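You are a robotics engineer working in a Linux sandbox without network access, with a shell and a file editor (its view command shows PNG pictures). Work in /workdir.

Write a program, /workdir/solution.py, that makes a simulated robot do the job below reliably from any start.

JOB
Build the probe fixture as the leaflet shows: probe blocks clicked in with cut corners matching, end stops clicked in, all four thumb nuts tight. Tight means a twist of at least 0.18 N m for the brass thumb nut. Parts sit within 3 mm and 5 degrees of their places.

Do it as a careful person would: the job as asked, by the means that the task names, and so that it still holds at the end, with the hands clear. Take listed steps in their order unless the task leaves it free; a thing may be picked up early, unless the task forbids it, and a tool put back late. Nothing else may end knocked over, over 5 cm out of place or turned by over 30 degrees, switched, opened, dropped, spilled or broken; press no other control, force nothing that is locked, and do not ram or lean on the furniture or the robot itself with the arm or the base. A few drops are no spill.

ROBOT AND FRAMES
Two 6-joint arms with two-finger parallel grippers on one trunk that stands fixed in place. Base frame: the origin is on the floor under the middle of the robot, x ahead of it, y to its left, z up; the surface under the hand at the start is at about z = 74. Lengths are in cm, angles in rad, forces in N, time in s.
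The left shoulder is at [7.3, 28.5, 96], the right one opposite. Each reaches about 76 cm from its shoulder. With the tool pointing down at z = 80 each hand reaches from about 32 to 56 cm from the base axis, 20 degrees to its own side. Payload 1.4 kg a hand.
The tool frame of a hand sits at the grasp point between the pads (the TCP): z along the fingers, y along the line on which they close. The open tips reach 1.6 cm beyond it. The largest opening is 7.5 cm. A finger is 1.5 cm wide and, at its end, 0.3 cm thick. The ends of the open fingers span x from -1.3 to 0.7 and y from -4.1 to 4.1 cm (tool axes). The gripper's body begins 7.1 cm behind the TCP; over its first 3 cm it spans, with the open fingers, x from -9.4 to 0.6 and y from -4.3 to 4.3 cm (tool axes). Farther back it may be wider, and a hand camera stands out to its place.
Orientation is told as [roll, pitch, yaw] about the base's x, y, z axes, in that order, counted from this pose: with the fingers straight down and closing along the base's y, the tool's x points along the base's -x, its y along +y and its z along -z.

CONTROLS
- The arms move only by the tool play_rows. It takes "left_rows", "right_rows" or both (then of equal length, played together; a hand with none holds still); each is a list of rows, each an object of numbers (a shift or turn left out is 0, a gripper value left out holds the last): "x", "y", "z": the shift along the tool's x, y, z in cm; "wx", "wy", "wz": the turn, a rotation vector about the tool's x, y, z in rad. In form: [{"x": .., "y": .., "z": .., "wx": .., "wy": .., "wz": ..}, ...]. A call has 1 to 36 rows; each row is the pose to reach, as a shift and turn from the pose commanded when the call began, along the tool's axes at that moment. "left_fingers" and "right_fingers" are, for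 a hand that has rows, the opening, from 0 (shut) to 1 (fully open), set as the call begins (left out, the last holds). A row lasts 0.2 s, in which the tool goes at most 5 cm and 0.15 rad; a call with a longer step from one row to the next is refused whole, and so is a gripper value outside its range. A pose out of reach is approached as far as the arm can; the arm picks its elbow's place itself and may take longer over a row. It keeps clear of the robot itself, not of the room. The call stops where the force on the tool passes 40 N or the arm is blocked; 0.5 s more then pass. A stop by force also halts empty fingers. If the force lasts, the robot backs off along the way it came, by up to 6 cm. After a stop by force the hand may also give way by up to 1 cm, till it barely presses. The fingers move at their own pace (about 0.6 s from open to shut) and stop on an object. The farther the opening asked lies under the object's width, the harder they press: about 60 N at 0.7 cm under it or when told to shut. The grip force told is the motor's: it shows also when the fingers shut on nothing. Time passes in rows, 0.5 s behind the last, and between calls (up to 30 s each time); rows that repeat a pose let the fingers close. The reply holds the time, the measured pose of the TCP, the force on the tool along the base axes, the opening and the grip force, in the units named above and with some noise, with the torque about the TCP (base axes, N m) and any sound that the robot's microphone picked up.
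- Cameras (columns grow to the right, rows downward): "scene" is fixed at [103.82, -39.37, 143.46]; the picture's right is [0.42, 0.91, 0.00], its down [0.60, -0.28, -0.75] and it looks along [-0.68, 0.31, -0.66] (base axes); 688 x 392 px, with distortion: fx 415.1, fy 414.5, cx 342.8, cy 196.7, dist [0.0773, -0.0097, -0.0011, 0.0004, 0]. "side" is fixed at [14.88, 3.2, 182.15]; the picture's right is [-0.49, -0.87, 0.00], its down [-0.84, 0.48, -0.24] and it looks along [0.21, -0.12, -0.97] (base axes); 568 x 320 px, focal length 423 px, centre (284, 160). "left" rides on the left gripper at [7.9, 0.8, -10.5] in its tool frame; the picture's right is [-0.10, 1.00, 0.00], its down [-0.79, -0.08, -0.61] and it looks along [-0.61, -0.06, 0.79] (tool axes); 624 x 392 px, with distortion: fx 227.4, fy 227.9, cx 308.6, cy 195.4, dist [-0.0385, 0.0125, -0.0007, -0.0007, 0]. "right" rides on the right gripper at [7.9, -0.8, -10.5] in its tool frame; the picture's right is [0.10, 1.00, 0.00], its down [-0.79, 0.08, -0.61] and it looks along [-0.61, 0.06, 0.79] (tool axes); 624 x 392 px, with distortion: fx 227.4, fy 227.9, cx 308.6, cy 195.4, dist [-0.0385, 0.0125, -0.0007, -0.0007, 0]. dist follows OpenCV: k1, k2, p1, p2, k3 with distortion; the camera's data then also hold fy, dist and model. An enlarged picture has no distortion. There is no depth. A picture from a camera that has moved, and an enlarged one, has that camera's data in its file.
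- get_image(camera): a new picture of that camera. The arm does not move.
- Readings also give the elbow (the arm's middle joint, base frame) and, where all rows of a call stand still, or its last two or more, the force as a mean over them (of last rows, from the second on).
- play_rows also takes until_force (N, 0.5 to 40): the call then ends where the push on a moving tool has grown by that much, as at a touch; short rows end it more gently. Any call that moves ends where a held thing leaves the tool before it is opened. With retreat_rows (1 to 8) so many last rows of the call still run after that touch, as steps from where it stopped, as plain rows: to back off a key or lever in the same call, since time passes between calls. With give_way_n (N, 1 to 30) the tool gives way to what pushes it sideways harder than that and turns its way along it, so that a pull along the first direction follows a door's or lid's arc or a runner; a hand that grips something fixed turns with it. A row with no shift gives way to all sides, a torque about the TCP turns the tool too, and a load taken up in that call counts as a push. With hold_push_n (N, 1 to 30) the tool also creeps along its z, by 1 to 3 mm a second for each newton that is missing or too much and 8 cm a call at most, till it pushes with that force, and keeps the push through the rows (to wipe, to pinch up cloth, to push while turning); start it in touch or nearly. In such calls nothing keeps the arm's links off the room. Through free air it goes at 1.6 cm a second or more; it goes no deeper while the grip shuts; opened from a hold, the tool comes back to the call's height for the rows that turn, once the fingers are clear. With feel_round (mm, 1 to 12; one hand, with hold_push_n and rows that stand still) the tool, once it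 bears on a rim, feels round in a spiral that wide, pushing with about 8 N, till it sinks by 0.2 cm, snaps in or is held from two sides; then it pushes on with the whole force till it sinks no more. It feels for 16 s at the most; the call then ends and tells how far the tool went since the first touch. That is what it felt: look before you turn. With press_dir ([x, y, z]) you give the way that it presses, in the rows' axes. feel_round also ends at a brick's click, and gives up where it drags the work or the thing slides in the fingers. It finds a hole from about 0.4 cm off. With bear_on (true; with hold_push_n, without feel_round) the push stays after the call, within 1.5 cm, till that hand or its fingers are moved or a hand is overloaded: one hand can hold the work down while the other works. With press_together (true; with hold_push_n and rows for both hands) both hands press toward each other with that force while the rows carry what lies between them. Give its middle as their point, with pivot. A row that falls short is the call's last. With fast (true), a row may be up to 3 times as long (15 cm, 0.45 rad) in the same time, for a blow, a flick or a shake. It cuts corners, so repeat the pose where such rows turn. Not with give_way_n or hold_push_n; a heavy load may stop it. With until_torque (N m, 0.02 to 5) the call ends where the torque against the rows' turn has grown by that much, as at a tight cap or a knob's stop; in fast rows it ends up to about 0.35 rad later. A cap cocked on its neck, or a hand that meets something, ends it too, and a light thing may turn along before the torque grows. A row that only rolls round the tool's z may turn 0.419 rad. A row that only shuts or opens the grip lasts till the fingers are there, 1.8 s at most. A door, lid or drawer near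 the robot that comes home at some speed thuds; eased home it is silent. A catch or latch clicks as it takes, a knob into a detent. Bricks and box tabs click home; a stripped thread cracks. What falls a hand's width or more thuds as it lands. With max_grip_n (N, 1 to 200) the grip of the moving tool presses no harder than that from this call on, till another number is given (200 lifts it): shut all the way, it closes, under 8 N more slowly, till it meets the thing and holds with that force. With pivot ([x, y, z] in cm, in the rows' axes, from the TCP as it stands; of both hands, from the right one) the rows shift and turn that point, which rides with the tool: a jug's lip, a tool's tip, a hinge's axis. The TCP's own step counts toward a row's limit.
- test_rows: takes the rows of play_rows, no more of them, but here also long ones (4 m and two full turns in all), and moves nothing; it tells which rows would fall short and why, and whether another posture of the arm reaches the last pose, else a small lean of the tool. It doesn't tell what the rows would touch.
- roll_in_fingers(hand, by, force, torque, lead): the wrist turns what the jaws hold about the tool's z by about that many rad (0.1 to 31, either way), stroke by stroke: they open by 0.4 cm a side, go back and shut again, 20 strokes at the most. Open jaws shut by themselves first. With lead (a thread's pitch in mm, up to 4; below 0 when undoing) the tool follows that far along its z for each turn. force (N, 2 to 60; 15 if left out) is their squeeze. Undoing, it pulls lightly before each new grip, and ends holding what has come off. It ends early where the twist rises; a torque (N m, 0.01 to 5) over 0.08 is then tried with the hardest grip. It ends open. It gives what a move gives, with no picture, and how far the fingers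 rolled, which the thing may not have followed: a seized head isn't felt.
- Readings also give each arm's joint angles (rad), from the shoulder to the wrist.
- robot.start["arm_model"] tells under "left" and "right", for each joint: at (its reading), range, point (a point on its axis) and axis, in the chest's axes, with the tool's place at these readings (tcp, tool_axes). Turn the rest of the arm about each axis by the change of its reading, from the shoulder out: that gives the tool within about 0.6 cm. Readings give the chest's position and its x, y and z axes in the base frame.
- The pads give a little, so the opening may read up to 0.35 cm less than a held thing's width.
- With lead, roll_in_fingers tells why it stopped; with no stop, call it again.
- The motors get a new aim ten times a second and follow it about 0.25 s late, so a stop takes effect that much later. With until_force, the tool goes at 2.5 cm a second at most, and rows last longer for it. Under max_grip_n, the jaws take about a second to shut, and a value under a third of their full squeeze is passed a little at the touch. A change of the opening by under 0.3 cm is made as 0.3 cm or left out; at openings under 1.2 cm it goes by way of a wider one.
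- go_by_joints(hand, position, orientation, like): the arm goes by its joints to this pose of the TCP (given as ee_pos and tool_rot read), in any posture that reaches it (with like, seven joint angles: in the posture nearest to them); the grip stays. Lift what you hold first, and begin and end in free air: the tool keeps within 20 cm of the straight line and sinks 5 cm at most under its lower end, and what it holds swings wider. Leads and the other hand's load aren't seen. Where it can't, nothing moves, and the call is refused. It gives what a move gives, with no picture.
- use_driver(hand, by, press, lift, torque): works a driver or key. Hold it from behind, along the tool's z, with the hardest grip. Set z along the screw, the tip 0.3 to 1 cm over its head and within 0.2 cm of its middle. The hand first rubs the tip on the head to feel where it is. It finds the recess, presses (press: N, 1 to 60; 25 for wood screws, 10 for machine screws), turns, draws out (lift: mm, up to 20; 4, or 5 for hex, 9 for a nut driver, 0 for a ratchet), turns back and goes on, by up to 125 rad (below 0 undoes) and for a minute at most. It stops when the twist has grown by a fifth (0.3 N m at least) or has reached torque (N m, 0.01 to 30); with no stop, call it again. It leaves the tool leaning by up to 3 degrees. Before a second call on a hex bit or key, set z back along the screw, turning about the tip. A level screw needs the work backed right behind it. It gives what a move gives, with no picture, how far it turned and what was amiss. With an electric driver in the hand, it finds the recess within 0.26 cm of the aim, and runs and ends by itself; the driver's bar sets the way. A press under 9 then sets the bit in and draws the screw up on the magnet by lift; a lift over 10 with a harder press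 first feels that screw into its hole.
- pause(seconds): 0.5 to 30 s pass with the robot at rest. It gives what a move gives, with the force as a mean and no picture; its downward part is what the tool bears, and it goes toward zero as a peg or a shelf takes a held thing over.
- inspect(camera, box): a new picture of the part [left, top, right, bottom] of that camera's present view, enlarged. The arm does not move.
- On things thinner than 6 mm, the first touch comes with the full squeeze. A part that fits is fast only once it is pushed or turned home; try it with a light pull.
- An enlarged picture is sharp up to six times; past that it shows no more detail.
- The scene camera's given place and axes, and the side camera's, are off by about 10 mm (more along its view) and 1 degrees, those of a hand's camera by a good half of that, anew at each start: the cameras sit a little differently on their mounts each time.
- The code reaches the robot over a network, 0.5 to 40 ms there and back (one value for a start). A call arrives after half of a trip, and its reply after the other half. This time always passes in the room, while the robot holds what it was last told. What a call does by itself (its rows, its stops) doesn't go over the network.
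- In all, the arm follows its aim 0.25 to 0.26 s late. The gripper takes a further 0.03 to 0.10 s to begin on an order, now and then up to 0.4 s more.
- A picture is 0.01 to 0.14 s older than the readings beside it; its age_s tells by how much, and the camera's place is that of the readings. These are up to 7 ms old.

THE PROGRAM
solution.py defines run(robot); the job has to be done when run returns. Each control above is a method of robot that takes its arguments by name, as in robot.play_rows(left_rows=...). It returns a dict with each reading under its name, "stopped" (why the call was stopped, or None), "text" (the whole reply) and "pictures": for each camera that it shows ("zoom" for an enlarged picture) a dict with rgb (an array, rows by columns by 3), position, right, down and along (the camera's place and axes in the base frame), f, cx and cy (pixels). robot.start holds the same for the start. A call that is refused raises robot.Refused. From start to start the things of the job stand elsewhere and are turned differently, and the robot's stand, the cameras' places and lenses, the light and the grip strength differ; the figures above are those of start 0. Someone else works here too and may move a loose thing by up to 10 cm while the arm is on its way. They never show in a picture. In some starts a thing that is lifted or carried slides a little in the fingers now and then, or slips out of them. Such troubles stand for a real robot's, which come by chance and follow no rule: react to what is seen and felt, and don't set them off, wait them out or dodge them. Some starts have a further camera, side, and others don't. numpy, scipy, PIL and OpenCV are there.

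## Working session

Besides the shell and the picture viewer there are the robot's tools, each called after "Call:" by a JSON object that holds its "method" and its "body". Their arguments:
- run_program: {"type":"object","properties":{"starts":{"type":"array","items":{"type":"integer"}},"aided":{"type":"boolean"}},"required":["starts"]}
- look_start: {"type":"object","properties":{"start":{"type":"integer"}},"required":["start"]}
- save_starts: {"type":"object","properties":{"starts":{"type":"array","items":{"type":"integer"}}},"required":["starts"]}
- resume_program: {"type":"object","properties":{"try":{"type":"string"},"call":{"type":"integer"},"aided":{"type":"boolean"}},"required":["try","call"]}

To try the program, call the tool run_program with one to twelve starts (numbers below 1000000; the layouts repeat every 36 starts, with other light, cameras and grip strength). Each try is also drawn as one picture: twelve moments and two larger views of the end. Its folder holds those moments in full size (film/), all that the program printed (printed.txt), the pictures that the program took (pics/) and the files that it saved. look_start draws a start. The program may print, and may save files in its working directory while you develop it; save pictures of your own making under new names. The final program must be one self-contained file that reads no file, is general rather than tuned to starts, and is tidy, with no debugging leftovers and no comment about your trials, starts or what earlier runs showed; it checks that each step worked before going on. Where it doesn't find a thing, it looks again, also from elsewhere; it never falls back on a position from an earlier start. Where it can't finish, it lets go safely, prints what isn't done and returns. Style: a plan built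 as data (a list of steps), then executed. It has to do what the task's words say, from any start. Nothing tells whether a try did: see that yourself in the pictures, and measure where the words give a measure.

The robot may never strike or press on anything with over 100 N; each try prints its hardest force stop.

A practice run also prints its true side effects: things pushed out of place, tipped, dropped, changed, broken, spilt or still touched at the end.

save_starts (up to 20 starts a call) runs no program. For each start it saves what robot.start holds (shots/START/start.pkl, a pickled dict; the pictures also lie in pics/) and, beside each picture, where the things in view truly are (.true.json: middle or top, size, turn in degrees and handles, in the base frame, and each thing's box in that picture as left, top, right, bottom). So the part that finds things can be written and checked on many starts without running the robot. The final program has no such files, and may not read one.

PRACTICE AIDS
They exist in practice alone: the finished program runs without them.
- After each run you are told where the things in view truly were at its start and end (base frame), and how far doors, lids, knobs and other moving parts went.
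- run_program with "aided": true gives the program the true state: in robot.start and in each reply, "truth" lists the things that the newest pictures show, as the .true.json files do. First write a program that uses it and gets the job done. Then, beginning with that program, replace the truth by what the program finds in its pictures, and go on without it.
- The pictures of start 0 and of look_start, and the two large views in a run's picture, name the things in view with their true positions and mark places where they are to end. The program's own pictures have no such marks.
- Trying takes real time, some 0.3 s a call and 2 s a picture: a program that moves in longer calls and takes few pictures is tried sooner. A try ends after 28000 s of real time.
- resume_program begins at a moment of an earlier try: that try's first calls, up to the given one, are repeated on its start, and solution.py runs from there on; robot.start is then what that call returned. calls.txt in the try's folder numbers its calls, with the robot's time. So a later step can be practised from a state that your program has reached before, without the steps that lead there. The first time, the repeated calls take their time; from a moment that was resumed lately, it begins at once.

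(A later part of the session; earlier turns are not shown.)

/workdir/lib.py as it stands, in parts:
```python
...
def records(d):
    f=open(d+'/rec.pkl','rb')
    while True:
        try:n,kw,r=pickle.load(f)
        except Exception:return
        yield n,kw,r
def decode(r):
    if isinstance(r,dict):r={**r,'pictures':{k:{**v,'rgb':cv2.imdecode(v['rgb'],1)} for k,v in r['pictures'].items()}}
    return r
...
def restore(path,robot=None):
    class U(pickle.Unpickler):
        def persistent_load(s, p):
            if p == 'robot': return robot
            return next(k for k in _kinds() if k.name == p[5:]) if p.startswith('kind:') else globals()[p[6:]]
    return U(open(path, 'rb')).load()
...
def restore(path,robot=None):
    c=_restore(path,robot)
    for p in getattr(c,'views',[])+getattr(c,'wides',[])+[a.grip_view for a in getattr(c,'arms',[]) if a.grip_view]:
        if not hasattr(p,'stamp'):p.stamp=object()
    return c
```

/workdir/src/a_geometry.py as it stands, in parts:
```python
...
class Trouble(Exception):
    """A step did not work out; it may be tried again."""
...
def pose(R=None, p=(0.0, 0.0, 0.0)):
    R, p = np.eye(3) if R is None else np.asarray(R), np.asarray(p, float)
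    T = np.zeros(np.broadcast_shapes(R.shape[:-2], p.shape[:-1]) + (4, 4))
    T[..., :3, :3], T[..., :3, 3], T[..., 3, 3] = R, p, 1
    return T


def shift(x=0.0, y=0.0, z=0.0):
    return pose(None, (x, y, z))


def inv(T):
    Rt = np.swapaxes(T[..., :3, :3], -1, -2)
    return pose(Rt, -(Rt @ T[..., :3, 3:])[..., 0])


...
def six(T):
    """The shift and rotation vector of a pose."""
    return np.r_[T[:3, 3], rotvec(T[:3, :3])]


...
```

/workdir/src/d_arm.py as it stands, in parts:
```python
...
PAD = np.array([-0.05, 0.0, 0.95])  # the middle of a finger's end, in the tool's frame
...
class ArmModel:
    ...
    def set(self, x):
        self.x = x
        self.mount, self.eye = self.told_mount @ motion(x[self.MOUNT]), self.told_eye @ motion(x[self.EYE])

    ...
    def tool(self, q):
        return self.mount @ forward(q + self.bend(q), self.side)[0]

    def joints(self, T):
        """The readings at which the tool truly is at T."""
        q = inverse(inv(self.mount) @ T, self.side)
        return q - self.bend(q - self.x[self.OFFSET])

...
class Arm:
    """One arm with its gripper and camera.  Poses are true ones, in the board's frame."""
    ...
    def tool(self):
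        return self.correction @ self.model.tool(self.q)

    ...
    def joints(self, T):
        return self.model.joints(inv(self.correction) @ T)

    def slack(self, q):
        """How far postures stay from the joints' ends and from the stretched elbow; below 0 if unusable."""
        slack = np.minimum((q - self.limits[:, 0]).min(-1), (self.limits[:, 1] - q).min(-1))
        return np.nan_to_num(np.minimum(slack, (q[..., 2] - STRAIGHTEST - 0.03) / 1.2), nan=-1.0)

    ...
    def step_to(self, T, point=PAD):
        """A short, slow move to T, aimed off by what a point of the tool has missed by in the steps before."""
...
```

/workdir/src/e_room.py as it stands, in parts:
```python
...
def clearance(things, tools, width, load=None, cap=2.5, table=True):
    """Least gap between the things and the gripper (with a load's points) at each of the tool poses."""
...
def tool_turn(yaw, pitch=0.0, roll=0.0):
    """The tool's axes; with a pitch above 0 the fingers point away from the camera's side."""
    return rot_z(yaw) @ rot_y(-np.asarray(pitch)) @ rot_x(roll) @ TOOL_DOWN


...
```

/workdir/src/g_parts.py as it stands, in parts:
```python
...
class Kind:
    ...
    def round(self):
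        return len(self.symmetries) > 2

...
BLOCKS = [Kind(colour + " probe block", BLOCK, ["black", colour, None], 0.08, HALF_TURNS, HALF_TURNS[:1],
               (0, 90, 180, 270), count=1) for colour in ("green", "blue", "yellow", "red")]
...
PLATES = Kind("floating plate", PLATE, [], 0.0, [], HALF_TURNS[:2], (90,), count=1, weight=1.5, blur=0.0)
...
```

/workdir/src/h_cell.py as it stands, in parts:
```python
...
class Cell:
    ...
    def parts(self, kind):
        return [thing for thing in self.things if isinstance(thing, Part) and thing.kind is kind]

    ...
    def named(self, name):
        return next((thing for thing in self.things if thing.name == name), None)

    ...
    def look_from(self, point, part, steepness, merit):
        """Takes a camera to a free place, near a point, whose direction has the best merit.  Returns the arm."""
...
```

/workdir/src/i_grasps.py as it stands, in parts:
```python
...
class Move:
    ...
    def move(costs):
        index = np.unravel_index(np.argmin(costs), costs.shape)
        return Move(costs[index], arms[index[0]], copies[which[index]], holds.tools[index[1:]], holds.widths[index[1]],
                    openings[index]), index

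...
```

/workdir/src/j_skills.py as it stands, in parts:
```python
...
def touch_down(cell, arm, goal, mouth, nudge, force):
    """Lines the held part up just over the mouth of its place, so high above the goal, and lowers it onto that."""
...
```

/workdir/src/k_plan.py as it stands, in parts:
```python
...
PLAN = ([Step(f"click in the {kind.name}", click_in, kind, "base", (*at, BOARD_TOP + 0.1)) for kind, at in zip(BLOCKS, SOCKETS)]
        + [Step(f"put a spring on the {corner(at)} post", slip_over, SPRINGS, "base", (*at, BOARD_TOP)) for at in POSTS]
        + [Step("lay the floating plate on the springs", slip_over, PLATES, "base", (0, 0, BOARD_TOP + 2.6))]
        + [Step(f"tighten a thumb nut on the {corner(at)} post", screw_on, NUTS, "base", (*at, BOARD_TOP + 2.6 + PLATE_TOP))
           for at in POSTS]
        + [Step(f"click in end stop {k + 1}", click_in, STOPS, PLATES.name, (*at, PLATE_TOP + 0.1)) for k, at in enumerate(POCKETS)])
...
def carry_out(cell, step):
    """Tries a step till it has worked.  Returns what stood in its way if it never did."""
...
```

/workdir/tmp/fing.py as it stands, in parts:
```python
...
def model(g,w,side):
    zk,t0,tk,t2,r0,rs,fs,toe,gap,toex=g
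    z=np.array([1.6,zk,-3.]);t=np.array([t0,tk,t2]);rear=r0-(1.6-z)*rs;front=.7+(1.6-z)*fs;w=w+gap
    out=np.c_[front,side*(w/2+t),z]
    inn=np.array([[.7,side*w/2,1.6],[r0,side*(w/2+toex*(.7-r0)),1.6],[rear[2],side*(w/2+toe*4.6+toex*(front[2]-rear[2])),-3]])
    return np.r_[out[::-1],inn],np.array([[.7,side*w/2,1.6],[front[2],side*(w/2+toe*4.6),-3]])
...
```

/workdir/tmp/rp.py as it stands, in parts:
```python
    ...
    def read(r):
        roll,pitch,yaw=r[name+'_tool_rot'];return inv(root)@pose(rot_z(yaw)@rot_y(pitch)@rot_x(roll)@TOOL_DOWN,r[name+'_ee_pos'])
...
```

Call:
{"method": "run_program", "body": {"starts": [59,60,61,62,63,64,65,66,67,68,69,70]}}

```text
start 59: the program ran to its end; ended at 272 s after 195 calls; force stops 0; side effects: none; picture: runs/036_start59/film.png
truly, at the start (base frame, cm): white floating plate middle [35.0, 34.7, 75.3], turned -157.0 degrees; steel spring middle [26.7, 9.1, 75.3], turned 22.0 degrees; steel spring middle [42.2, -37.4, 75.3], turned -90.0 degrees; steel spring middle [35.3, -39.5, 75.3], turned 134.0 degrees; steel spring middle [25.7, -14.7, 75.3], turned 133.0 degrees; red probe block middle [48.7, -21.8, 76.3], turned -91.0 degrees; yellow probe block middle [22.4, 6.9, 75.5], turned 111.0 degrees; blue probe block middle [48.7, -16.3, 76.3], turned -91.0 degrees; green probe block middle [32.4, -28.6, 76.2], turned -167.0 degrees; brass thumb nut middle [21.8, 13.0, 75.0], turned 104.0 degrees; orange end stop middle [44.0, -8.1, 75.3], turned 117.0 degrees; brass thumb nut middle [34.6, -14.9, 75.7], turned 170.0 degrees; orange end stop middle [42.9, -16.2, 75.8], turned -91.0 degrees; brass thumb nut middle [30.5, -22.9, 75.7], turned 77.0 degrees; orange end stop middle [42.9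, -21.7, 75.8], turned -91.0 degrees; brass thumb nut middle [20.7, -31.7, 75.0], turned -105.0 degrees
truly, at the end (base frame, cm): white floating plate middle [35.0, 34.7, 75.3], turned -157.0 degrees; steel spring middle [26.7, 9.1, 75.3], turned 22.0 degrees; steel spring middle [42.2, -37.4, 75.3], turned -90.0 degrees; steel spring middle [35.3, -39.5, 75.3], turned 134.0 degrees; steel spring middle [25.7, -14.7, 75.3], turned 133.0 degrees; red probe block middle [48.7, -21.8, 76.3], turned -91.0 degrees; yellow probe block middle [22.4, 6.9, 75.5], turned 111.0 degrees; blue probe block middle [48.7, -16.3, 76.3], turned -91.0 degrees; green probe block middle [32.4, -28.6, 76.2], turned -167.0 degrees; brass thumb nut middle [21.8, 13.0, 75.0], turned 104.0 degrees; orange end stop middle [44.0, -8.1, 75.3], turned 117.0 degrees; brass thumb nut middle [34.6, -14.9, 75.7], turned 170.0 degrees; orange end stop middle [42.9, -16.2, 75.8], turned -91.0 degrees; brass thumb nut middle [30.5, -22.9, 75.7], turned 77.0 degrees; orange end stop middle [42.9, -21.7, 75.8], turned -91.0 degrees; brass thumb nut middle [20.7, -31.7, 75.0], turned -105.0 degrees
missing [] t 272.2

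start 60: the program ran to its end; ended at 286 s after 226 calls; force stops 0; side effects: none; picture: runs/036_start60/film.png
truly, at the start (base frame, cm): white floating plate middle [41.6, 37.1, 75.3], turned 38.0 degrees; steel spring middle [53.1, -39.5, 75.3], turned -175.0 degrees; steel spring middle [46.5, -34.9, 75.3], turned 41.0 degrees; steel spring middle [60.8, -25.4, 74.7], turned -90.0 degrees; steel spring middle [30.0, -9.9, 75.3], turned -155.0 degrees; red probe block middle [56.0, -22.3, 76.3], turned -90.0 degrees; yellow probe block middle [37.1, -4.3, 75.5], turned 33.0 degrees; blue probe block middle [56.0, -16.8, 76.3], turned -90.0 degrees; green probe block middle [56.0, -27.8, 76.3], turned -90.0 degrees; brass thumb nut middle [53.1, -6.7, 75.0], turned 93.0 degrees; orange end stop middle [50.2, -11.3, 75.8], turned -90.0 degrees; brass thumb nut middle [39.8, -16.8, 75.7], turned -90.0 degrees; orange end stop middle [50.2, -16.8, 75.8], turned -90.0 degrees; brass thumb nut middle [39.8, -22.3, 75.7], turned -90.0 degrees; orange end stop middle [50.2, -22.3, 75.8], turned -90.0 degrees; brass thumb nut middle [38.1, -36.3, 75.0], turned 180.0 degrees
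truly, at the end (base frame, cm): white floating plate middle [41.6, 37.1, 75.3], turned 38.0 degrees; steel spring middle [53.1, -39.5, 75.3], turned -175.0 degrees; steel spring middle [46.5, -34.9, 75.3], turned 41.0 degrees; steel spring middle [60.8, -25.4, 74.7], turned -90.0 degrees; steel spring middle [30.0, -9.9, 75.3], turned -155.0 degrees; red probe block middle [56.0, -22.3, 76.3], turned -90.0 degrees; yellow probe block middle [37.1, -4.3, 75.5], turned 33.0 degrees; blue probe block middle [56.0, -16.8, 76.3], turned -90.0 degrees; green probe block middle [56.0, -27.8, 76.3], turned -90.0 degrees; brass thumb nut middle [53.1, -6.7, 75.0], turned 93.0 degrees; orange end stop middle [50.2, -11.3, 75.8], turned -90.0 degrees; brass thumb nut middle [39.8, -16.8, 75.7], turned -90.0 degrees; orange end stop middle [50.2, -16.8, 75.8], turned -90.0 degrees; brass thumb nut middle [39.8, -22.3, 75.7], turned -90.0 degrees; orange end stop middle [50.2, -22.3, 75.8], turned -90.0 degrees; brass thumb nut middle [38.1, -36.3, 75.0], turned 180.0 degrees
missing [] t 285.9

start 61: the program ran to its end; ended at 271 s after 206 calls; force stops 0; side effects: none; picture: runs/036_start61/film.png
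truly, at the start (base frame, cm): white floating plate middle [54.7, 41.6, 75.3], turned -71.0 degrees; steel spring middle [65.7, -18.3, 74.7], turned 90.0 degrees; steel spring middle [67.1, -13.9, 75.3], turned 136.0 degrees; steel spring middle [39.9, -11.1, 75.3], turned 79.0 degrees; steel spring middle [58.0, -35.8, 75.3], turned -74.0 degrees; red probe block middle [61.0, -22.2, 76.3], turned -90.0 degrees; yellow probe block middle [42.2, 19.4, 75.5], turned 164.0 degrees; blue probe block middle [61.0, -16.7, 76.3], turned -90.0 degrees; green probe block middle [71.7, -33.6, 75.5], turned -66.0 degrees; brass thumb nut middle [39.0, -3.3, 75.0], turned 173.0 degrees; orange end stop middle [55.2, -11.2, 75.8], turned -90.0 degrees; brass thumb nut middle [44.8, -16.7, 75.7], turned -90.0 degrees; orange end stop middle [55.2, -16.7, 75.8], turned -90.0 degrees; brass thumb nut middle [44.8, -22.2, 75.7], turned -90.0 degrees; orange end stop middle [55.2, -22.2, 75.8], turned -90.0 degrees; brass thumb nut middle [36.2, -31.2, 75.0], turned 156.0 degrees
truly, at the end (base frame, cm): white floating plate middle [54.7, 41.6, 75.3], turned -71.0 degrees; steel spring middle [65.7, -18.3, 74.7], turned 90.0 degrees; steel spring middle [67.1, -13.9, 75.3], turned 136.0 degrees; steel spring middle [39.9, -11.1, 75.3], turned 79.0 degrees; steel spring middle [58.0, -35.8, 75.3], turned -74.0 degrees; red probe block middle [61.0, -22.2, 76.3], turned -90.0 degrees; yellow probe block middle [42.2, 19.4, 75.5], turned 164.0 degrees; blue probe block middle [61.0, -16.7, 76.3], turned -90.0 degrees; green probe block middle [71.7, -33.6, 75.5], turned -66.0 degrees; brass thumb nut middle [39.0, -3.3, 75.0], turned 173.0 degrees; orange end stop middle [55.2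, -11.2, 75.8], turned -90.0 degrees; brass thumb nut middle [44.8, -16.7, 75.7], turned -90.0 degrees; orange end stop middle [55.2, -16.7, 75.8], turned -90.0 degrees; brass thumb nut middle [44.8, -22.2, 75.7], turned -90.0 degrees; orange end stop middle [55.2, -22.2, 75.8], turned -90.0 degrees; brass thumb nut middle [36.2, -31.2, 75.0], turned 156.0 degrees
missing [] t 271.2

start 62: the program ran to its end; ended at 271 s after 202 calls; force stops 0; side effects: none; picture: runs/036_start62/film.png
truly, at the start (base frame, cm): white floating plate middle [43.1, 44.5, 75.3], turned -35.0 degrees; steel spring middle [60.2, -22.1, 75.3], turned -170.0 degrees; steel spring middle [25.7, -3.6, 75.3], turned -94.0 degrees; steel spring middle [25.5, -22.0, 75.3], turned 66.0 degrees; steel spring middle [64.5, -22.4, 75.3], turned -104.0 degrees; red probe block middle [51.8, -22.8, 76.3], turned -87.0 degrees; yellow probe block middle [29.3, 5.5, 75.5], turned 49.0 degrees; blue probe block middle [51.5, -17.4, 76.3], turned -87.0 degrees; green probe block middle [49.6, -34.6, 75.3], turned -16.0 degrees; brass thumb nut middle [31.5, 16.0, 75.0], turned 83.0 degrees; orange end stop middle [45.4, -12.2, 75.8], turned -87.0 degrees; brass thumb nut middle [35.3, -18.2, 75.7], turned -87.0 degrees; orange end stop middle [45.7, -17.7, 75.8], turned -87.0 degrees; brass thumb nut middle [35.6, -23.7, 75.7], turned -87.0 degrees; orange end stop middle [46.0, -23.1, 75.8], turned -87.0 degrees; brass thumb nut middle [41.3, -34.1, 75.3], turned 3.0 degrees
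truly, at the end (base frame, cm): white floating plate middle [43.1, 44.5, 75.3], turned -35.0 degrees; steel spring middle [60.2, -22.1, 75.3], turned -170.0 degrees; steel spring middle [25.7, -3.6, 75.3], turned -94.0 degrees; steel spring middle [25.5, -22.0, 75.3], turned 66.0 degrees; steel spring middle [64.5, -22.4, 75.3], turned -104.0 degrees; red probe block middle [51.8, -22.8, 76.3], turned -87.0 degrees; yellow probe block middle [30.7, 11.1, 75.5], turned 58.0 degrees; blue probe block middle [51.5, -17.4, 76.3], turned -87.0 degrees; green probe block middle [49.6, -34.6, 75.3], turned -16.0 degrees; brass thumb nut middle [31.5, 16.0, 75.0], turned 83.0 degrees; orange end stop middle [45.4, -12.2, 75.8], turned -87.0 degrees; brass thumb nut middle [35.3, -18.2, 75.7], turned -87.0 degrees; orange end stop middle [45.7, -17.7, 75.8], turned -87.0 degrees; brass thumb nut middle [35.6, -23.7, 75.7], turned -87.0 degrees; orange end stop middle [46.0, -23.1, 75.8], turned -87.0 degrees; brass thumb nut middle [41.3, -34.1, 75.3], turned 3.0 degrees
missing [] t 271.2

start 63: the program ran to its end; ended at 257 s after 202 calls; force stops 0; side effects: none; picture: runs/036_start63/film.png
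truly, at the start (base frame, cm): white floating plate middle [38.8, 25.6, 75.3], turned 84.0 degrees; steel spring middle [45.9, -16.2, 75.3], turned -100.0 degrees; steel spring middle [31.4, -3.7, 75.3], turned 62.0 degrees; steel spring middle [26.8, -16.0, 75.3], turned 156.0 degrees; steel spring middle [45.8, -46.4, 75.3], turned 80.0 degrees; red probe block middle [51.0, -32.3, 76.3], turned -90.0 degrees; yellow probe block middle [31.9, -11.7, 75.5], turned 96.0 degrees; blue probe block middle [51.0, -26.8, 76.3], turned -90.0 degrees; green probe block middle [51.5, -50.5, 75.5], turned -93.0 degrees; brass thumb nut middle [56.7, -10.3, 75.0], turned -35.0 degrees; orange end stop middle [45.2, -21.3, 75.8], turned -90.0 degrees; brass thumb nut middle [34.8, -26.8, 75.7], turned -90.0 degrees; orange end stop middle [45.2, -26.8, 75.8], turned -90.0 degrees; brass thumb nut middle [40.2, -30.7, 75.7], turned -134.0 degrees; orange end stop middle [45.2, -32.3, 75.8], turned -90.0 degrees; brass thumb nut middle [38.4, -37.6, 75.8], turned -99.0 degrees
truly, at the end (base frame, cm): white floating plate middle [38.8, 25.6, 75.3], turned 84.0 degrees; steel spring middle [45.9, -16.2, 75.3], turned -100.0 degrees; steel spring middle [31.4, -3.7, 75.3], turned 62.0 degrees; steel spring middle [26.8, -16.0, 75.3], turned 156.0 degrees; steel spring middle [45.8, -46.4, 75.3], turned 80.0 degrees; red probe block middle [51.0, -32.3, 76.3], turned -90.0 degrees; yellow probe block middle [31.9, -11.7, 75.5], turned 96.0 degrees; blue probe block middle [51.0, -26.8, 76.3], turned -90.0 degrees; green probe block middle [51.5, -50.5, 75.5], turned -93.0 degrees; brass thumb nut middle [56.7, -10.3, 75.0], turned -35.0 degrees; orange end stop middle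 [45.2, -21.3, 75.8], turned -90.0 degrees; brass thumb nut middle [34.8, -26.8, 75.7], turned -90.0 degrees; orange end stop middle [45.2, -26.8, 75.8], turned -90.0 degrees; brass thumb nut middle [40.2, -30.7, 75.7], turned -134.0 degrees; orange end stop middle [45.2, -32.3, 75.8], turned -90.0 degrees; brass thumb nut middle [38.4, -37.6, 75.8], turned -99.0 degrees
missing [] t 256.6

start 64: the program ran to its end; ended at 346 s after 264 calls; force stops 0; side effects: none; picture: runs/036_start64/film.png
truly, at the start (base frame, cm): white floating plate middle [41.8, 46.3, 75.3], turned -177.0 degrees; steel spring middle [38.7, -30.8, 75.3], turned -42.0 degrees; steel spring middle [36.2, -6.5, 76.0], turned -141.0 degrees; steel spring middle [18.6, -5.6, 75.3], turned 164.0 degrees; steel spring middle [65.2, -17.0, 75.3], turned -1.0 degrees; red probe block middle [46.5, -16.5, 76.3], turned -86.0 degrees; yellow probe block middle [25.6, 13.9, 75.5], turned 145.0 degrees; blue probe block middle [46.1, -11.0, 76.3], turned -86.0 degrees; green probe block middle [36.6, -35.4, 75.5], turned 171.0 degrees; brass thumb nut middle [21.1, 1.4, 75.0], turned 70.0 degrees; orange end stop middle [39.9, -5.9, 75.8], turned -86.0 degrees; brass thumb nut middle [29.9, -12.2, 75.7], turned -86.0 degrees; orange end stop middle [40.3, -11.4, 75.8], turned -86.0 degrees; brass thumb nut middle [30.3, -17.7, 75.7], turned -86.0 degrees; orange end stop middle [40.7, -16.9, 75.8], turned -86.0 degrees; brass thumb nut middle [29.7, -26.2, 75.7], turned -146.0 degrees
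truly, at the end (base frame, cm): white floating plate middle [41.8, 46.3, 75.3], turned -177.0 degrees; steel spring middle [38.7, -30.8, 75.3], turned -42.0 degrees; steel spring middle [36.2, -6.5, 76.0], turned -141.0 degrees; steel spring middle [18.6, -5.6, 75.3], turned 164.0 degrees; steel spring middle [65.2, -17.0, 75.3], turned -1.0 degrees; red probe block middle [46.5, -16.5, 76.3], turned -86.0 degrees; yellow probe block middle [25.6, 13.9, 75.5], turned 145.0 degrees; blue probe block middle [46.1, -11.0, 76.3], turned -86.0 degrees; green probe block middle [30.4, -36.5, 75.5], turned 176.0 degrees; brass thumb nut middle [21.1, 1.4, 75.0], turned 70.0 degrees; orange end stop middle [39.9, -5.9, 75.8], turned -86.0 degrees; brass thumb nut middle [29.9, -12.2, 75.7], turned -86.0 degrees; orange end stop middle [40.3, -11.4, 75.8], turned -86.0 degrees; brass thumb nut middle [30.3, -17.7, 75.7], turned -86.0 degrees; orange end stop middle [40.7, -16.9, 75.8], turned -86.0 degrees; brass thumb nut middle [29.7, -26.2, 75.7], turned -146.0 degrees
missing [] t 345.6

start 65: the program ran to its end; ended at 221 s after 166 calls; force stops 0; side effects: none; picture: runs/036_start65/film.png
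truly, at the start (base frame, cm): white floating plate middle [42.3, 34.2, 75.3], turned -11.0 degrees; steel spring middle [42.1, -17.7, 76.0], turned -12.0 degrees; steel spring middle [35.1, -10.8, 75.3], turned 22.0 degrees; steel spring middle [52.0, -44.9, 75.3], turned -49.0 degrees; steel spring middle [44.9, -44.4, 75.3], turned 102.0 degrees; red probe block middle [54.9, -31.8, 76.3], turned -90.0 degrees; yellow probe block middle [37.3, -4.3, 75.5], turned 177.0 degrees; blue probe block middle [54.8, -26.3, 76.3], turned -90.0 degrees; green probe block middle [66.8, -42.5, 75.5], turned 22.0 degrees; brass thumb nut middle [62.8, -6.7, 75.0], turned -109.0 degrees; orange end stop middle [49.0, -20.8, 75.8], turned -90.0 degrees; brass thumb nut middle [38.6, -26.3, 75.7], turned -90.0 degrees; orange end stop middle [49.0, -26.3, 75.8], turned -90.0 degrees; brass thumb nut middle [38.7, -31.8, 75.7], turned -90.0 degrees; orange end stop middle [49.1, -31.8, 75.8], turned -90.0 degrees; brass thumb nut middle [36.4, -39.6, 75.7], turned -140.0 degrees
truly, at the end (base frame, cm): white floating plate middle [42.3, 34.2, 75.3], turned -11.0 degrees; steel spring middle [42.1, -17.7, 76.0], turned -12.0 degrees; steel spring middle [35.1, -10.8, 75.3], turned 22.0 degrees; steel spring middle [52.0, -44.9, 75.3], turned -49.0 degrees; steel spring middle [44.9, -44.4, 75.3], turned 102.0 degrees; red probe block middle [54.9, -31.8, 76.3], turned -90.0 degrees; yellow probe block middle [37.3, -4.3, 75.5], turned 177.0 degrees; blue probe block middle [54.8, -26.3, 76.3], turned -90.0 degrees; green probe block middle [66.8, -42.5, 75.5], turned 22.0 degrees; brass thumb nut middle [62.8, -6.7, 75.0], turned -109.0 degrees; orange end stop middle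 [49.0, -20.8, 75.8], turned -90.0 degrees; brass thumb nut middle [38.6, -26.3, 75.7], turned -90.0 degrees; orange end stop middle [49.0, -26.3, 75.8], turned -90.0 degrees; brass thumb nut middle [38.7, -31.8, 75.7], turned -90.0 degrees; orange end stop middle [49.1, -31.8, 75.8], turned -90.0 degrees; brass thumb nut middle [36.4, -39.6, 75.7], turned -140.0 degrees
missing [] t 221.3

start 66: the program ran to its end; ended at 230 s after 170 calls; force stops 0; side effects: none; picture: runs/036_start66/film.png
truly, at the start (base frame, cm): white floating plate middle [41.5, 34.9, 75.3], turned 8.0 degrees; steel spring middle [27.1, 10.3, 75.3], turned -141.0 degrees; steel spring middle [57.5, -29.6, 75.3], turned -93.0 degrees; steel spring middle [31.9, -34.4, 76.0], turned 43.0 degrees; steel spring middle [38.8, -15.5, 76.0], turned 113.0 degrees; red probe block middle [47.8, -27.0, 76.3], turned -94.0 degrees; yellow probe block middle [22.3, 6.0, 75.5], turned 167.0 degrees; blue probe block middle [48.1, -21.5, 76.3], turned -94.0 degrees; green probe block middle [56.0, -38.2, 75.5], turned -87.0 degrees; brass thumb nut middle [22.9, -12.7, 75.0], turned -154.0 degrees; orange end stop middle [42.7, -15.7, 75.8], turned -94.0 degrees; brass thumb nut middle [32.0, -20.5, 75.7], turned -94.0 degrees; orange end stop middle [42.3, -21.1, 75.8], turned -94.0 degrees; brass thumb nut middle [31.6, -26.0, 75.7], turned -94.0 degrees; orange end stop middle [42.0, -26.6, 75.8], turned -94.0 degrees; brass thumb nut middle [37.5, -42.4, 75.0], turned 134.0 degrees
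truly, at the end (base frame, cm): white floating plate middle [41.5, 34.9, 75.3], turned 8.0 degrees; steel spring middle [27.1, 10.3, 75.3], turned -141.0 degrees; steel spring middle [57.5, -29.6, 75.3], turned -93.0 degrees; steel spring middle [31.9, -34.4, 76.0], turned 43.0 degrees; steel spring middle [38.8, -15.5, 76.0], turned 113.0 degrees; red probe block middle [47.8, -27.0, 76.3], turned -94.0 degrees; yellow probe block middle [22.3, 6.0, 75.5], turned 167.0 degrees; blue probe block middle [48.1, -21.5, 76.3], turned -94.0 degrees; green probe block middle [56.0, -38.2, 75.5], turned -87.0 degrees; brass thumb nut middle [22.9, -12.7, 75.0], turned -154.0 degrees; orange end stop middle [42.7, -15.7, 75.8], turned -94.0 degrees; brass thumb nut middle [32.0, -20.5, 75.7], turned -94.0 degrees; orange end stop middle [42.3, -21.1, 75.8], turned -94.0 degrees; brass thumb nut middle [31.6, -26.0, 75.7], turned -94.0 degrees; orange end stop middle [42.0, -26.6, 75.8], turned -94.0 degrees; brass thumb nut middle [37.5, -42.4, 75.0], turned 134.0 degrees
missing [] t 229.6

start 67: the program ran to its end; ended at 302 s after 235 calls; force stops 0; side effects: none; picture: runs/036_start67/film.png
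truly, at the start (base frame, cm): white floating plate middle [39.6, 38.6, 75.3], turned -167.0 degrees; steel spring middle [53.4, -35.5, 75.3], turned 108.0 degrees; steel spring middle [20.7, 1.2, 75.3], turned 42.0 degrees; steel spring middle [63.0, -27.5, 75.3], turned -5.0 degrees; steel spring middle [19.9, -16.5, 75.3], turned -144.0 degrees; red probe block middle [46.0, -22.3, 76.3], turned -90.0 degrees; yellow probe block middle [34.8, -8.4, 76.2], turned -4.0 degrees; blue probe block middle [46.0, -16.8, 76.3], turned -90.0 degrees; green probe block middle [30.6, -37.3, 75.5], turned -20.0 degrees; brass thumb nut middle [26.5, 15.2, 75.0], turned 104.0 degrees; orange end stop middle [40.2, -11.3, 75.8], turned -90.0 degrees; brass thumb nut middle [29.8, -16.7, 75.7], turned -90.0 degrees; orange end stop middle [40.2, -16.8, 75.8], turned -90.0 degrees; brass thumb nut middle [29.8, -22.2, 75.7], turned -90.0 degrees; orange end stop middle [40.2, -22.3, 75.8], turned -90.0 degrees; brass thumb nut middle [23.8, -32.1, 75.0], turned 145.0 degrees
truly, at the end (base frame, cm): white floating plate middle [39.6, 38.6, 75.3], turned -167.0 degrees; steel spring middle [53.4, -35.5, 75.3], turned 108.0 degrees; steel spring middle [20.7, 1.2, 75.3], turned 42.0 degrees; steel spring middle [63.0, -27.5, 75.3], turned -5.0 degrees; steel spring middle [19.9, -16.5, 75.3], turned -144.0 degrees; red probe block middle [46.0, -22.3, 76.3], turned -90.0 degrees; yellow probe block middle [34.8, -8.4, 76.2], turned -4.0 degrees; blue probe block middle [46.0, -16.8, 76.3], turned -90.0 degrees; green probe block middle [30.6, -37.3, 75.5], turned -20.0 degrees; brass thumb nut middle [26.5, 15.2, 75.0], turned 104.0 degrees; orange end stop middle [40.2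, -11.3, 75.8], turned -90.0 degrees; brass thumb nut middle [29.8, -16.7, 75.7], turned -90.0 degrees; orange end stop middle [40.2, -16.8, 75.8], turned -90.0 degrees; brass thumb nut middle [29.8, -22.2, 75.7], turned -90.0 degrees; orange end stop middle [40.2, -22.3, 75.8], turned -90.0 degrees; brass thumb nut middle [23.8, -32.1, 75.0], turned 145.0 degrees
missing [] t 302.1

start 68: the program ran to its end; ended at 236 s after 174 calls; force stops 0; side effects: none; picture: runs/036_start68/film.png
truly, at the start (base frame, cm): white floating plate middle [54.2, 41.0, 75.3], turned -117.0 degrees; steel spring middle [65.7, -23.1, 76.0], turned -72.0 degrees; steel spring middle [49.1, 18.4, 75.3], turned 159.0 degrees; steel spring middle [46.9, 6.0, 75.3], turned -98.0 degrees; steel spring middle [50.2, -12.2, 76.0], turned 32.0 degrees; red probe block middle [63.1, -16.5, 76.3], turned -87.0 degrees; yellow probe block middle [44.5, 12.3, 75.5], turned -151.0 degrees; blue probe block middle [62.9, -11.0, 76.3], turned -87.0 degrees; green probe block middle [51.1, -33.5, 75.5], turned 168.0 degrees; brass thumb nut middle [41.0, 6.3, 75.0], turned -77.0 degrees; orange end stop middle [56.8, -5.8, 75.8], turned -87.0 degrees; brass thumb nut middle [46.7, -11.9, 75.7], turned -87.0 degrees; orange end stop middle [57.1, -11.3, 75.8], turned -87.0 degrees; brass thumb nut middle [47.0, -17.4, 75.7], turned -87.0 degrees; orange end stop middle [57.4, -16.8, 75.8], turned -87.0 degrees; brass thumb nut middle [48.7, -25.7, 75.7], turned 172.0 degrees
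truly, at the end (base frame, cm): white floating plate middle [54.2, 41.0, 75.3], turned -117.0 degrees; steel spring middle [65.7, -23.1, 76.0], turned -72.0 degrees; steel spring middle [49.1, 18.4, 75.3], turned 159.0 degrees; steel spring middle [46.9, 6.0, 75.3], turned -98.0 degrees; steel spring middle [50.2, -12.2, 76.0], turned 32.0 degrees; red probe block middle [63.1, -16.5, 76.3], turned -87.0 degrees; yellow probe block middle [44.5, 12.3, 75.5], turned -151.0 degrees; blue probe block middle [62.9, -11.0, 76.3], turned -87.0 degrees; green probe block middle [51.1, -33.5, 75.5], turned 168.0 degrees; brass thumb nut middle [41.0, 6.3, 75.0], turned -77.0 degrees; orange end stop middle [56.8, -5.8, 75.8], turned -87.0 degrees; brass thumb nut middle [46.7, -11.9, 75.7], turned -87.0 degrees; orange end stop middle [57.1, -11.3, 75.8], turned -87.0 degrees; brass thumb nut middle [47.0, -17.4, 75.7], turned -87.0 degrees; orange end stop middle [57.4, -16.8, 75.8], turned -87.0 degrees; brass thumb nut middle [48.7, -25.7, 75.7], turned 172.0 degrees
missing [] t 236.4

start 69: the program ran to its end; ended at 274 s after 206 calls; force stops 0; side effects: none; picture: runs/036_start69/film.png
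truly, at the start (base frame, cm): white floating plate middle [38.4, 40.0, 75.3], turned -136.0 degrees; steel spring middle [33.5, -31.5, 76.0], turned -29.0 degrees; steel spring middle [28.3, -14.1, 76.0], turned 34.0 degrees; steel spring middle [21.2, 9.0, 75.3], turned 0.0 degrees; steel spring middle [36.8, -40.3, 75.3], turned 144.0 degrees; red probe block middle [46.3, -25.9, 76.3], turned -90.0 degrees; yellow probe block middle [22.9, 0.1, 75.5], turned -139.0 degrees; blue probe block middle [46.3, -20.4, 76.3], turned -90.0 degrees; green probe block middle [20.1, -28.3, 75.5], turned -16.0 degrees; brass thumb nut middle [23.5, 15.3, 75.0], turned -132.0 degrees; orange end stop middle [40.6, -14.9, 75.8], turned -90.0 degrees; brass thumb nut middle [30.1, -20.3, 75.7], turned -90.0 degrees; orange end stop middle [40.5, -20.4, 75.8], turned -90.0 degrees; brass thumb nut middle [30.1, -25.8, 75.7], turned -90.0 degrees; orange end stop middle [40.5, -25.9, 75.8], turned -90.0 degrees; brass thumb nut middle [37.2, -31.5, 75.7], turned -15.0 degrees
truly, at the end (base frame, cm): white floating plate middle [38.4, 40.0, 75.3], turned -136.0 degrees; steel spring middle [33.5, -31.5, 76.0], turned -29.0 degrees; steel spring middle [28.3, -14.1, 76.0], turned 34.0 degrees; steel spring middle [21.2, 9.0, 75.3], turned 0.0 degrees; steel spring middle [36.8, -40.3, 75.3], turned 144.0 degrees; red probe block middle [46.3, -25.9, 76.3], turned -90.0 degrees; yellow probe block middle [22.9, 0.1, 75.5], turned -139.0 degrees; blue probe block middle [46.3, -20.4, 76.3], turned -90.0 degrees; green probe block middle [20.1, -28.3, 75.5], turned -16.0 degrees; brass thumb nut middle [23.5, 15.3, 75.0], turned -132.0 degrees; orange end stop middle [40.6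, -14.9, 75.8], turned -90.0 degrees; brass thumb nut middle [30.1, -20.3, 75.7], turned -90.0 degrees; orange end stop middle [40.5, -20.4, 75.8], turned -90.0 degrees; brass thumb nut middle [30.1, -25.8, 75.7], turned -90.0 degrees; orange end stop middle [40.5, -25.9, 75.8], turned -90.0 degrees; brass thumb nut middle [37.2, -31.5, 75.7], turned -15.0 degrees
missing [] t 274.3

start 70: the program ran to its end; ended at 267 s after 210 calls; force stops 0; side effects: none; picture: runs/036_start70/film.png
truly, at the start (base frame, cm): white floating plate middle [50.2, 26.8, 75.3], turned -17.0 degrees; steel spring middle [32.2, -4.4, 75.3], turned 78.0 degrees; steel spring middle [45.4, -21.9, 76.0], turned -122.0 degrees; steel spring middle [62.3, -34.0, 75.3], turned 69.0 degrees; steel spring middle [61.5, -2.8, 75.3], turned -25.0 degrees; red probe block middle [54.7, -32.0, 76.3], turned -92.0 degrees; yellow probe block middle [55.0, -21.0, 76.3], turned -92.0 degrees; blue probe block middle [54.8, -26.5, 76.3], turned -92.0 degrees; green probe block middle [63.2, -39.8, 75.5], turned 77.0 degrees; brass thumb nut middle [30.6, -25.1, 75.0], turned -1.0 degrees; orange end stop middle [49.2, -20.9, 75.8], turned -92.0 degrees; brass thumb nut middle [38.7, -26.1, 75.7], turned -92.0 degrees; orange end stop middle [49.0, -26.4, 75.8], turned -92.0 degrees; brass thumb nut middle [38.5, -31.6, 75.7], turned -92.0 degrees; orange end stop middle [48.9, -31.9, 75.8], turned -92.0 degrees; brass thumb nut middle [55.6, -49.4, 75.0], turned -179.0 degrees
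truly, at the end (base frame, cm): white floating plate middle [50.2, 26.8, 75.3], turned -17.0 degrees; steel spring middle [32.2, -4.4, 75.3], turned 78.0 degrees; steel spring middle [45.4, -21.9, 76.0], turned -122.0 degrees; steel spring middle [62.3, -34.0, 75.3], turned 69.0 degrees; steel spring middle [61.5, -2.8, 75.3], turned -25.0 degrees; red probe block middle [54.7, -32.0, 76.3], turned -92.0 degrees; yellow probe block middle [55.0, -21.0, 76.3], turned -92.0 degrees; blue probe block middle [54.8, -26.5, 76.3], turned -92.0 degrees; green probe block middle [63.2, -39.8, 75.5], turned 77.0 degrees; brass thumb nut middle [30.6, -25.1, 75.0], turned -1.0 degrees; orange end stop middle [49.2, -20.9, 75.8], turned -92.0 degrees; brass thumb nut middle [38.7, -26.1, 75.7], turned -92.0 degrees; orange end stop middle [49.0, -26.4, 75.8], turned -92.0 degrees; brass thumb nut middle [38.5, -31.6, 75.7], turned -92.0 degrees; orange end stop middle [48.9, -31.9, 75.8], turned -92.0 degrees; brass thumb nut middle [55.6, -49.4, 75.0], turned -179.0 degrees
missing [] t 267.2
```

```bash
cd /workdir
for d in runs/035_* runs/036_*; do echo -n "${d:14}: "; grep PART $d/log.txt | awk '{$1="";$2="";$3=""; print}' | grep -v "\[ *-\?0\. *-\?0\. *1\. *\]" | sed 's/probe block//;s/True//' | tr -s ' ' | tr '\n' ';'; echo; done; grep -c TROUBLE runs/03[56]*/log.txt | grep -v ":0"
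cat > tmp/t.py <<'E'
exec(open('/workdir/lib.py').read())
class R:
    pass
r=R();r.start=decode(next(records('runs/035_start52'))[2])
c=Cell(r)
for a in c.arms:
    print(a.name,a.q,a.slack(a.q),six(a.tool),a.model.mount[:3,3],a.limits.T)
    for t in c.things+[c.clutter]: print(t.name,clearance([t],a.tool[None],7.5))
    T = a.model.mount @ pose(tool_turn(-a.side * 0.45, 0.2), (28, -a.side * 12, 100 - a.root[2, 3]))
    print(a.joints(T),[(t.name,clearance([t],T[None],7.5)) for t in c.things])
E
OMP_NUM_THREADS=1 python3 tmp/t.py
```

```text
37:  spring [ -8.54 -17.75 1.8 ] [ 0.02 -0.06 1. ] -4 ;
48:  spring [ 14.12 -32.38 0.9 ] [-0.01 -0.04 1. ] -6 ;
49:  yellow [ 10.02 -16.87 1.92] [ 0.15 -0.28 0.95] -122 ;
50:  end stop [ -0.43 -38.36 1.35] [ 0. 1. -0.] -150 ; yellow [ -1.98 -14.5 1.66] [-0.45 -0. 0.89] 115 ;
51:  end stop [ -0.38 -38.48 1.35] [-0. 1. 0.] 89 ;
52: 
53:  red [ 6.11 -30.17 2.26] [ 0.01 -0.05 1. ] -1 ; yellow [ -0.99 -14.31 1.99] [ 0. -0.29 0.96] -16 ;
54: 
55:  spring [ 0.85 -13.96 0.7 ] [0. 1. 0.] 1 ;
56: 
57:  thumb nut [-12.87 -12.65 0.53] [-0. -0. -1.] 179 ;
58:  thumb nut [ -4.69 -40.29 1.68] [0.67 0.52 0.53] 20 ; yellow [ 5.22 -13.5 1.36] [-1. -0. 0.] 76 ;
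59:  red [ 8.7 -29.6 2.04] [-0.01 -0.01 1. ] -1 ; end stop [ 2.43 -38.12 1.35] [ 0. 1. -0.] -93 ; end stop [ 4.23 -16.29 1.35] [0. 1. 0.] 30 ;
60:  spring [ 10.46 -33.4 1.01] [-0. 1. -0.] 90 ;
61:  spring [ 10.65 -26.43 0.7 ] [-0. 1. 0.] 90 ; spring [-15.12 -18.96 1.28] [-0. 0.04 1. ] 2 ;
62:  green [ 4.6 -42.53 1.3 ] [ 1. -0. 0.] 97 ; thumb nut [ -3.69 -42.4 1.28] [0. 1. 0.] 3 ;
63: 
64: 
65: 
66: 
67:  spring [ 23.34 -35.41 1.36] [0.02 0.04 1. ] 9 ;
68: 
69: 
70: 
runs/035_start48/log.txt:1
runs/035_start49/log.txt:1
runs/035_start54/log.txt:1
runs/036_start62/log.txt:1
runs/036_start64/log.txt:1
left [0.49 0.19 1.53 1.42 1.56 0.49] 0.11099539253742874 [-20.83   1.53  26.26  -0.08  -3.14   0.01] [-43.92  17.91  21.99] [[-2.58 -1.54  0.03 -1.54  0.03 -2.06]
 [ 3.02  2.06  3.05  1.54  3.11  2.06]]
base [2.5]
leaflet [2.5]
trunk [2.5]
surroundings [2.5]
clutter [2.5]
[-0.41  0.11  1.61  1.22  1.58  0.04] [('base', array([2.5])), ('leaflet', array([2.5])), ('trunk', array([2.5])), ('surroundings', array([2.5]))]
right [-0.57  0.08  1.59  1.46  1.59 -0.57] 0.07384406799559651 [-27.83 -59.12  27.81  -0.09  -3.14   0.03] [-47.06 -42.    21.99] [[-2.58 -1.54  0.03 -1.54  0.03 -2.06]
 [ 3.02  2.06  3.05  1.54  3.11  2.06]]
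base [2.5]
leaflet [2.5]
trunk [2.5]
surroundings [1.16]
clutter [2.5]
[-0.41  0.11  1.61  1.22  1.58  0.04] [('base', array([2.5])), ('leaflet', array([2.5])), ('trunk', array([2.5])), ('surroundings', array([2.37]))]
```

```bash
cd /workdir && cat > dry.py <<'E'
"""dry run of the whole plan with ideal arms: python3 dry.py [-v] starts..."""
exec(open('/workdir/lib.py').read())
import time,traceback
VERB='-v' in sys.argv
EV=[]
def log(*a):
    if VERB:print('   ',*a)
    if a[0] in('pick','TROUBLE','no grasp','goal','run down','arc'):EV.append(a)
class Rob:
    class Refused(Exception):pass
def _follow(s,postures,speed=1.0,push=0.0,opening=None,**o):
    if (s.slack(np.array(postures))<0).any():raise Trouble('the way is out of reach')
    if 'until_torque' in o:return 'torque'
    s.q=np.array(postures[-1])
    if opening is not None:s.width=opening
def _step(s,T,point=PAD):
    q=s.joints(T)
    if s.slack(q)<0:raise Trouble('the way is out of reach')
    s.q=q;return np.zeros(3)
W=[2.5]
def _grip(s,opening,rows=1,**o):s.width=opening if opening else W[0]
Arm.follow=_follow;Arm.step_to=_step;Arm.grip=_grip;Arm.relax=lambda s:setattr(s,'aim',s.read);Arm.push=lambda s,f:None
Cell.sight=lambda s,a:setattr(a.held,'T',a.tool@a.hand) if a.held else None
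Cell.see=lambda s,*a,**k:True
def _examine(s,part):
    if part.kind is not PLATES and not part.sure:s.look_from(part.middle,part,(0.7,0.95),lambda w:0*w[:,0])
    part.sure=part.keyed=True
Cell.examine=_examine
Cell.search=lambda s,*a:None
def check_hold(cell,arm):
    arm.held.T=arm.tool@arm.hand;return True
_grasp=grasp
def grasp(cell,part,move):
    W[0]=move.width;return _grasp(cell,part,move)
def enter(cell,arm,goal,mouth):
    touch_down(cell,arm,goal,mouth,np.zeros(2),1);arm.step_to(goal@inv(arm.hand));return True
def press(arm):arm.latched=True
def holds_fast(arm):return True
_rd=run_down
def run_down(*a):
    W[0]=2.56;return _rd(*a)
def snapdir(s):return [d for d in sorted(glob.glob(f'/workdir/runs/03[4-9]_start{s}')) if os.path.exists(d+'/snap_ex.pkl')][-1]
def load(s):
    c=restore(snapdir(s)+'/snap_ex.pkl',Rob())
    for a in c.arms:a.correction=np.eye(4);a.reply={a.name+'_gripper_force':0}
    return c
def dry(s):
    c=load(s);t0=time.process_time();out=[]
    for k,st in enumerate(PLAN):
        del EV[:]
        if VERB:print(k,st.task)
        tr=carry_out(c,st)
        picks=[e for e in EV if e[0]=='pick'];costs=[float(e[3].split()[1]) for e in picks];trs=[str(e[3]) for e in EV if e[0]=='TROUBLE']
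        gs=[e[1] for e in EV if e[0]=='goal']
        if tr or trs or len(picks)>1 or max(costs+gs+[0])>7:
            out.append(f"  {k} {st.kind.name.split()[-1 if st.kind not in BLOCKS else 0]} {'FAIL' if tr else ''} {costs} {[float(g) for g in gs if g>3] or ''} {sorted(set(trs)) or ''} {[e[2].round(1).tolist() for e in EV if e[0]=='no grasp'][:1] or ''}")
        if tr:
            for a in c.arms:
                if a.held:a.held.T=shift(0,100,0);a.held=None
            goal=c.named(st.carrier).T@shift(*st.place)
            cand=[p for p in c.parts(st.kind) if not p.fixed]
            if cand:p=max(cand,key=lambda p:p.failures);p.T=goal;p.fixed=True
            for a in c.arms:
                c.out=[];a.q=a.joints(a.model.mount @ pose(tool_turn(-a.side * 0.45, 0.2), (28, -a.side * 12, 100 - a.root[2, 3])))
    print(f'{s} (L{s%36}) cpu {time.process_time()-t0:.0f}');print('\n'.join(out),flush=True)
if __name__=='__main__' and 'dry.py' in sys.argv[0]:
    ATTEMPTS=2
    for s in [int(a) for a in sys.argv[1:] if a[0]!='-']:
        try:dry(s)
        except Exception:print(s,traceback.format_exc()[-700:])
E
cat > dryall <<'E'
#!/bin/bash
cd /workdir; export OMP_NUM_THREADS=1
L=${@:-$(ls runs/03[4-9]*/snap_ex.pkl | sed 's/.*start//;s/\/.*//' | sort -nu)}
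echo $L | tr ' ' '\n' | xargs -P2 -I{} sh -c 'python3 dry.py {} > tmp/dry_{}.txt 2>&1'
for s in $L; do cat tmp/dry_$s.txt; done | grep -v '^$' | cut -c1-220
E
chmod +x dryall; time ./dryall 36 48
```

```text
36 (L0) cpu 71
48 (L12) cpu 51
  1 blue  [6.0, 1.7]   
  3 red  [9.3, 5.1]   
  4 spring  [7.7]   
  9 nut  [7.2, 2.9]   
real	1m11.682s
user	2m1.656s
sys	0m0.474s
```

```bash
cd /workdir && time ./dryall > tmp/all.txt 2>&1; cat tmp/all.txt
```

```text
Still running in the background as job /tmp/bash_jobs.1000/84172d6b4a6f (pid 9459).
```

```bash
cd /workdir && sleep 20; ls tmp/dry_* | wc -l; cat tmp/dry_*.txt | grep -v '^$' | cut -c1-200
```

```text
33
36 (L0) cpu 68
37 (L1) cpu 51
  1 blue  [6.8, 2.6]   
  3 red  [18.4, 11.8] [3.9]  
38 (L2) cpu 69
  0 green  [7.3, 0.5]   
39 (L3) cpu 101
  7 spring FAIL []  ['no way was found to take a spring to its place'] [[11.3, -24.6, 0.7]]
  12 nut  [1.2, 1.5]  ['no free way found'] 
40 (L4) cpu 73
  0 green  [5.2, 1.7]   
  1 blue  [5.2, 1.0]   
  2 yellow  [7.1, 3.8]   
  3 red  [10.4, 6.2]   
  4 spring  [7.5, 2.3]   
  7 spring FAIL []  ['no way was found to take a spring to its place'] [[6.2, -40.1, 0.7]]
  12 nut  [11.0]   
41 (L5) cpu 72
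  15 stop  [15.1, 7.2]   
42 (L6) cpu 83
  14 stop  [10.4, 0.3]   
43 (L7) cpu 93
  0 green FAIL [9.7, 12.7]  ['no free way found'] 
  3 red  [4.1, 0.5]   
  7 spring FAIL []  ['no way was found to take a spring to its place'] [[-2.9, -14.7, 0.7]]
  15 stop FAIL []  ['no way was found to take a end stop to its place'] [[11.7, -39.1, 0.7]]
  16 stop FAIL []  ['no way was found to take a end stop to its place'] [[11.7, -39.1, 0.7]]
44 (L8) cpu 85
  7 spring FAIL []  ['no way was found to take a spring to its place'] [[-14.6, -38.5, 0.7]]
45 (L9) cpu 48
  2 yellow  [12.7, 8.6, 1.7]   
  3 red  [8.5, 5.0]   
  5 spring  [9.7]   
  8 plate FAIL []  ['no way was found to take a floating plate to its place'] [[-0.3, 34.9, 1.6]]
46 (L10) cpu 57
47 (L11) cpu 51
  1 blue  [4.8, 0.6]   
  3 red  [11.4, 7.2] [3.7]  
  7 spring FAIL []  ['no way was found to take a spring to its place'] [[19.5, -31.8, 1.3]]
48 (L12) cpu 49
  1 blue  [6.0, 1.7]   
  3 red  [9.3, 5.1]   
  4 spring  [7.7]   
  9 nut  [7.2, 2.9]   
49 (L13) cpu 63
  1 blue  [7.1, 2.7]   
  2 yellow  [10.6, 2.7]   
  3 red  [19.3, 15.1, 12.5, 8.8] [3.5]  
  6 spring FAIL []  ['no way was found to take a spring to its place'] [[20.0, -39.5, 1.3]]
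  7 spring FAIL []  ['no way was found to take a spring to its place'] [[20.0, -39.5, 1.3]]
50 (L14) cpu 73
  16 stop  [9.2, 0.3]  ['there is no place to look from'] 
51 (L15) cpu 69
  3 red  [4.1, 0.5]   
  16 stop  [12.5, 11.4, 9.9] [5.0]  
53 (L17) cpu 64
  12 nut  [8.9]   
54 (L18) cpu 75
55 (L19) cpu 76
  2 yellow  [5.0, 1.7]   
  7 spring FAIL []  ['no way was found to take a spring to its place'] [[0.8, -14.0, 0.7]]
56 (L20) cpu 69
  0 green  [4.0, 0.5]   
57 (L21) cpu 89
  12 nut FAIL []  ['no way was found to take a thumb nut to its place'] [[-12.9, -12.6, 0.5]]
58 (L22) cpu 63
  2 yellow  [13.3, 9.9, 2.0]   
59 (L23) cpu 105
  2 yellow FAIL [2.9, 5.9]  ['no free way found'] 
  13 stop  [10.3, 0.4]  ['no free way found'] 
  15 stop  [10.1, 0.7]   
  16 stop  [9.0, 0.3]   
60 (L24) cpu 69
61 (L25) cpu 70
  0 green  [7.1] [3.3]  
  1 blue  [5.2, 0.9]   
  3 red  [19.4, 11.6] [3.7]  
  4 spring  [6.7, 2.3]   
  7 spring FAIL []  ['no way was found to take a spring to its place'] [[10.6, -26.4, 0.7]]
62 (L26) cpu 83
  0 green  [7.3, 0.5]   
63 (L27) cpu 88
  2 yellow  [4.2, 0.9]   
64 (L28) cpu 102
65 (L29) cpu 72
  0 green FAIL [7.2]  ['no free way found'] 
  9 nut  [7.8]   
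66 (L30) cpu 101
  2 yellow  [3.9, 0.5]   
67 (L31) cpu 127
  5 spring  [2.7, 1.3]  ['no free way found'] 
  7 spring  [5.7, 7.1]  ['no free way found'] 
```

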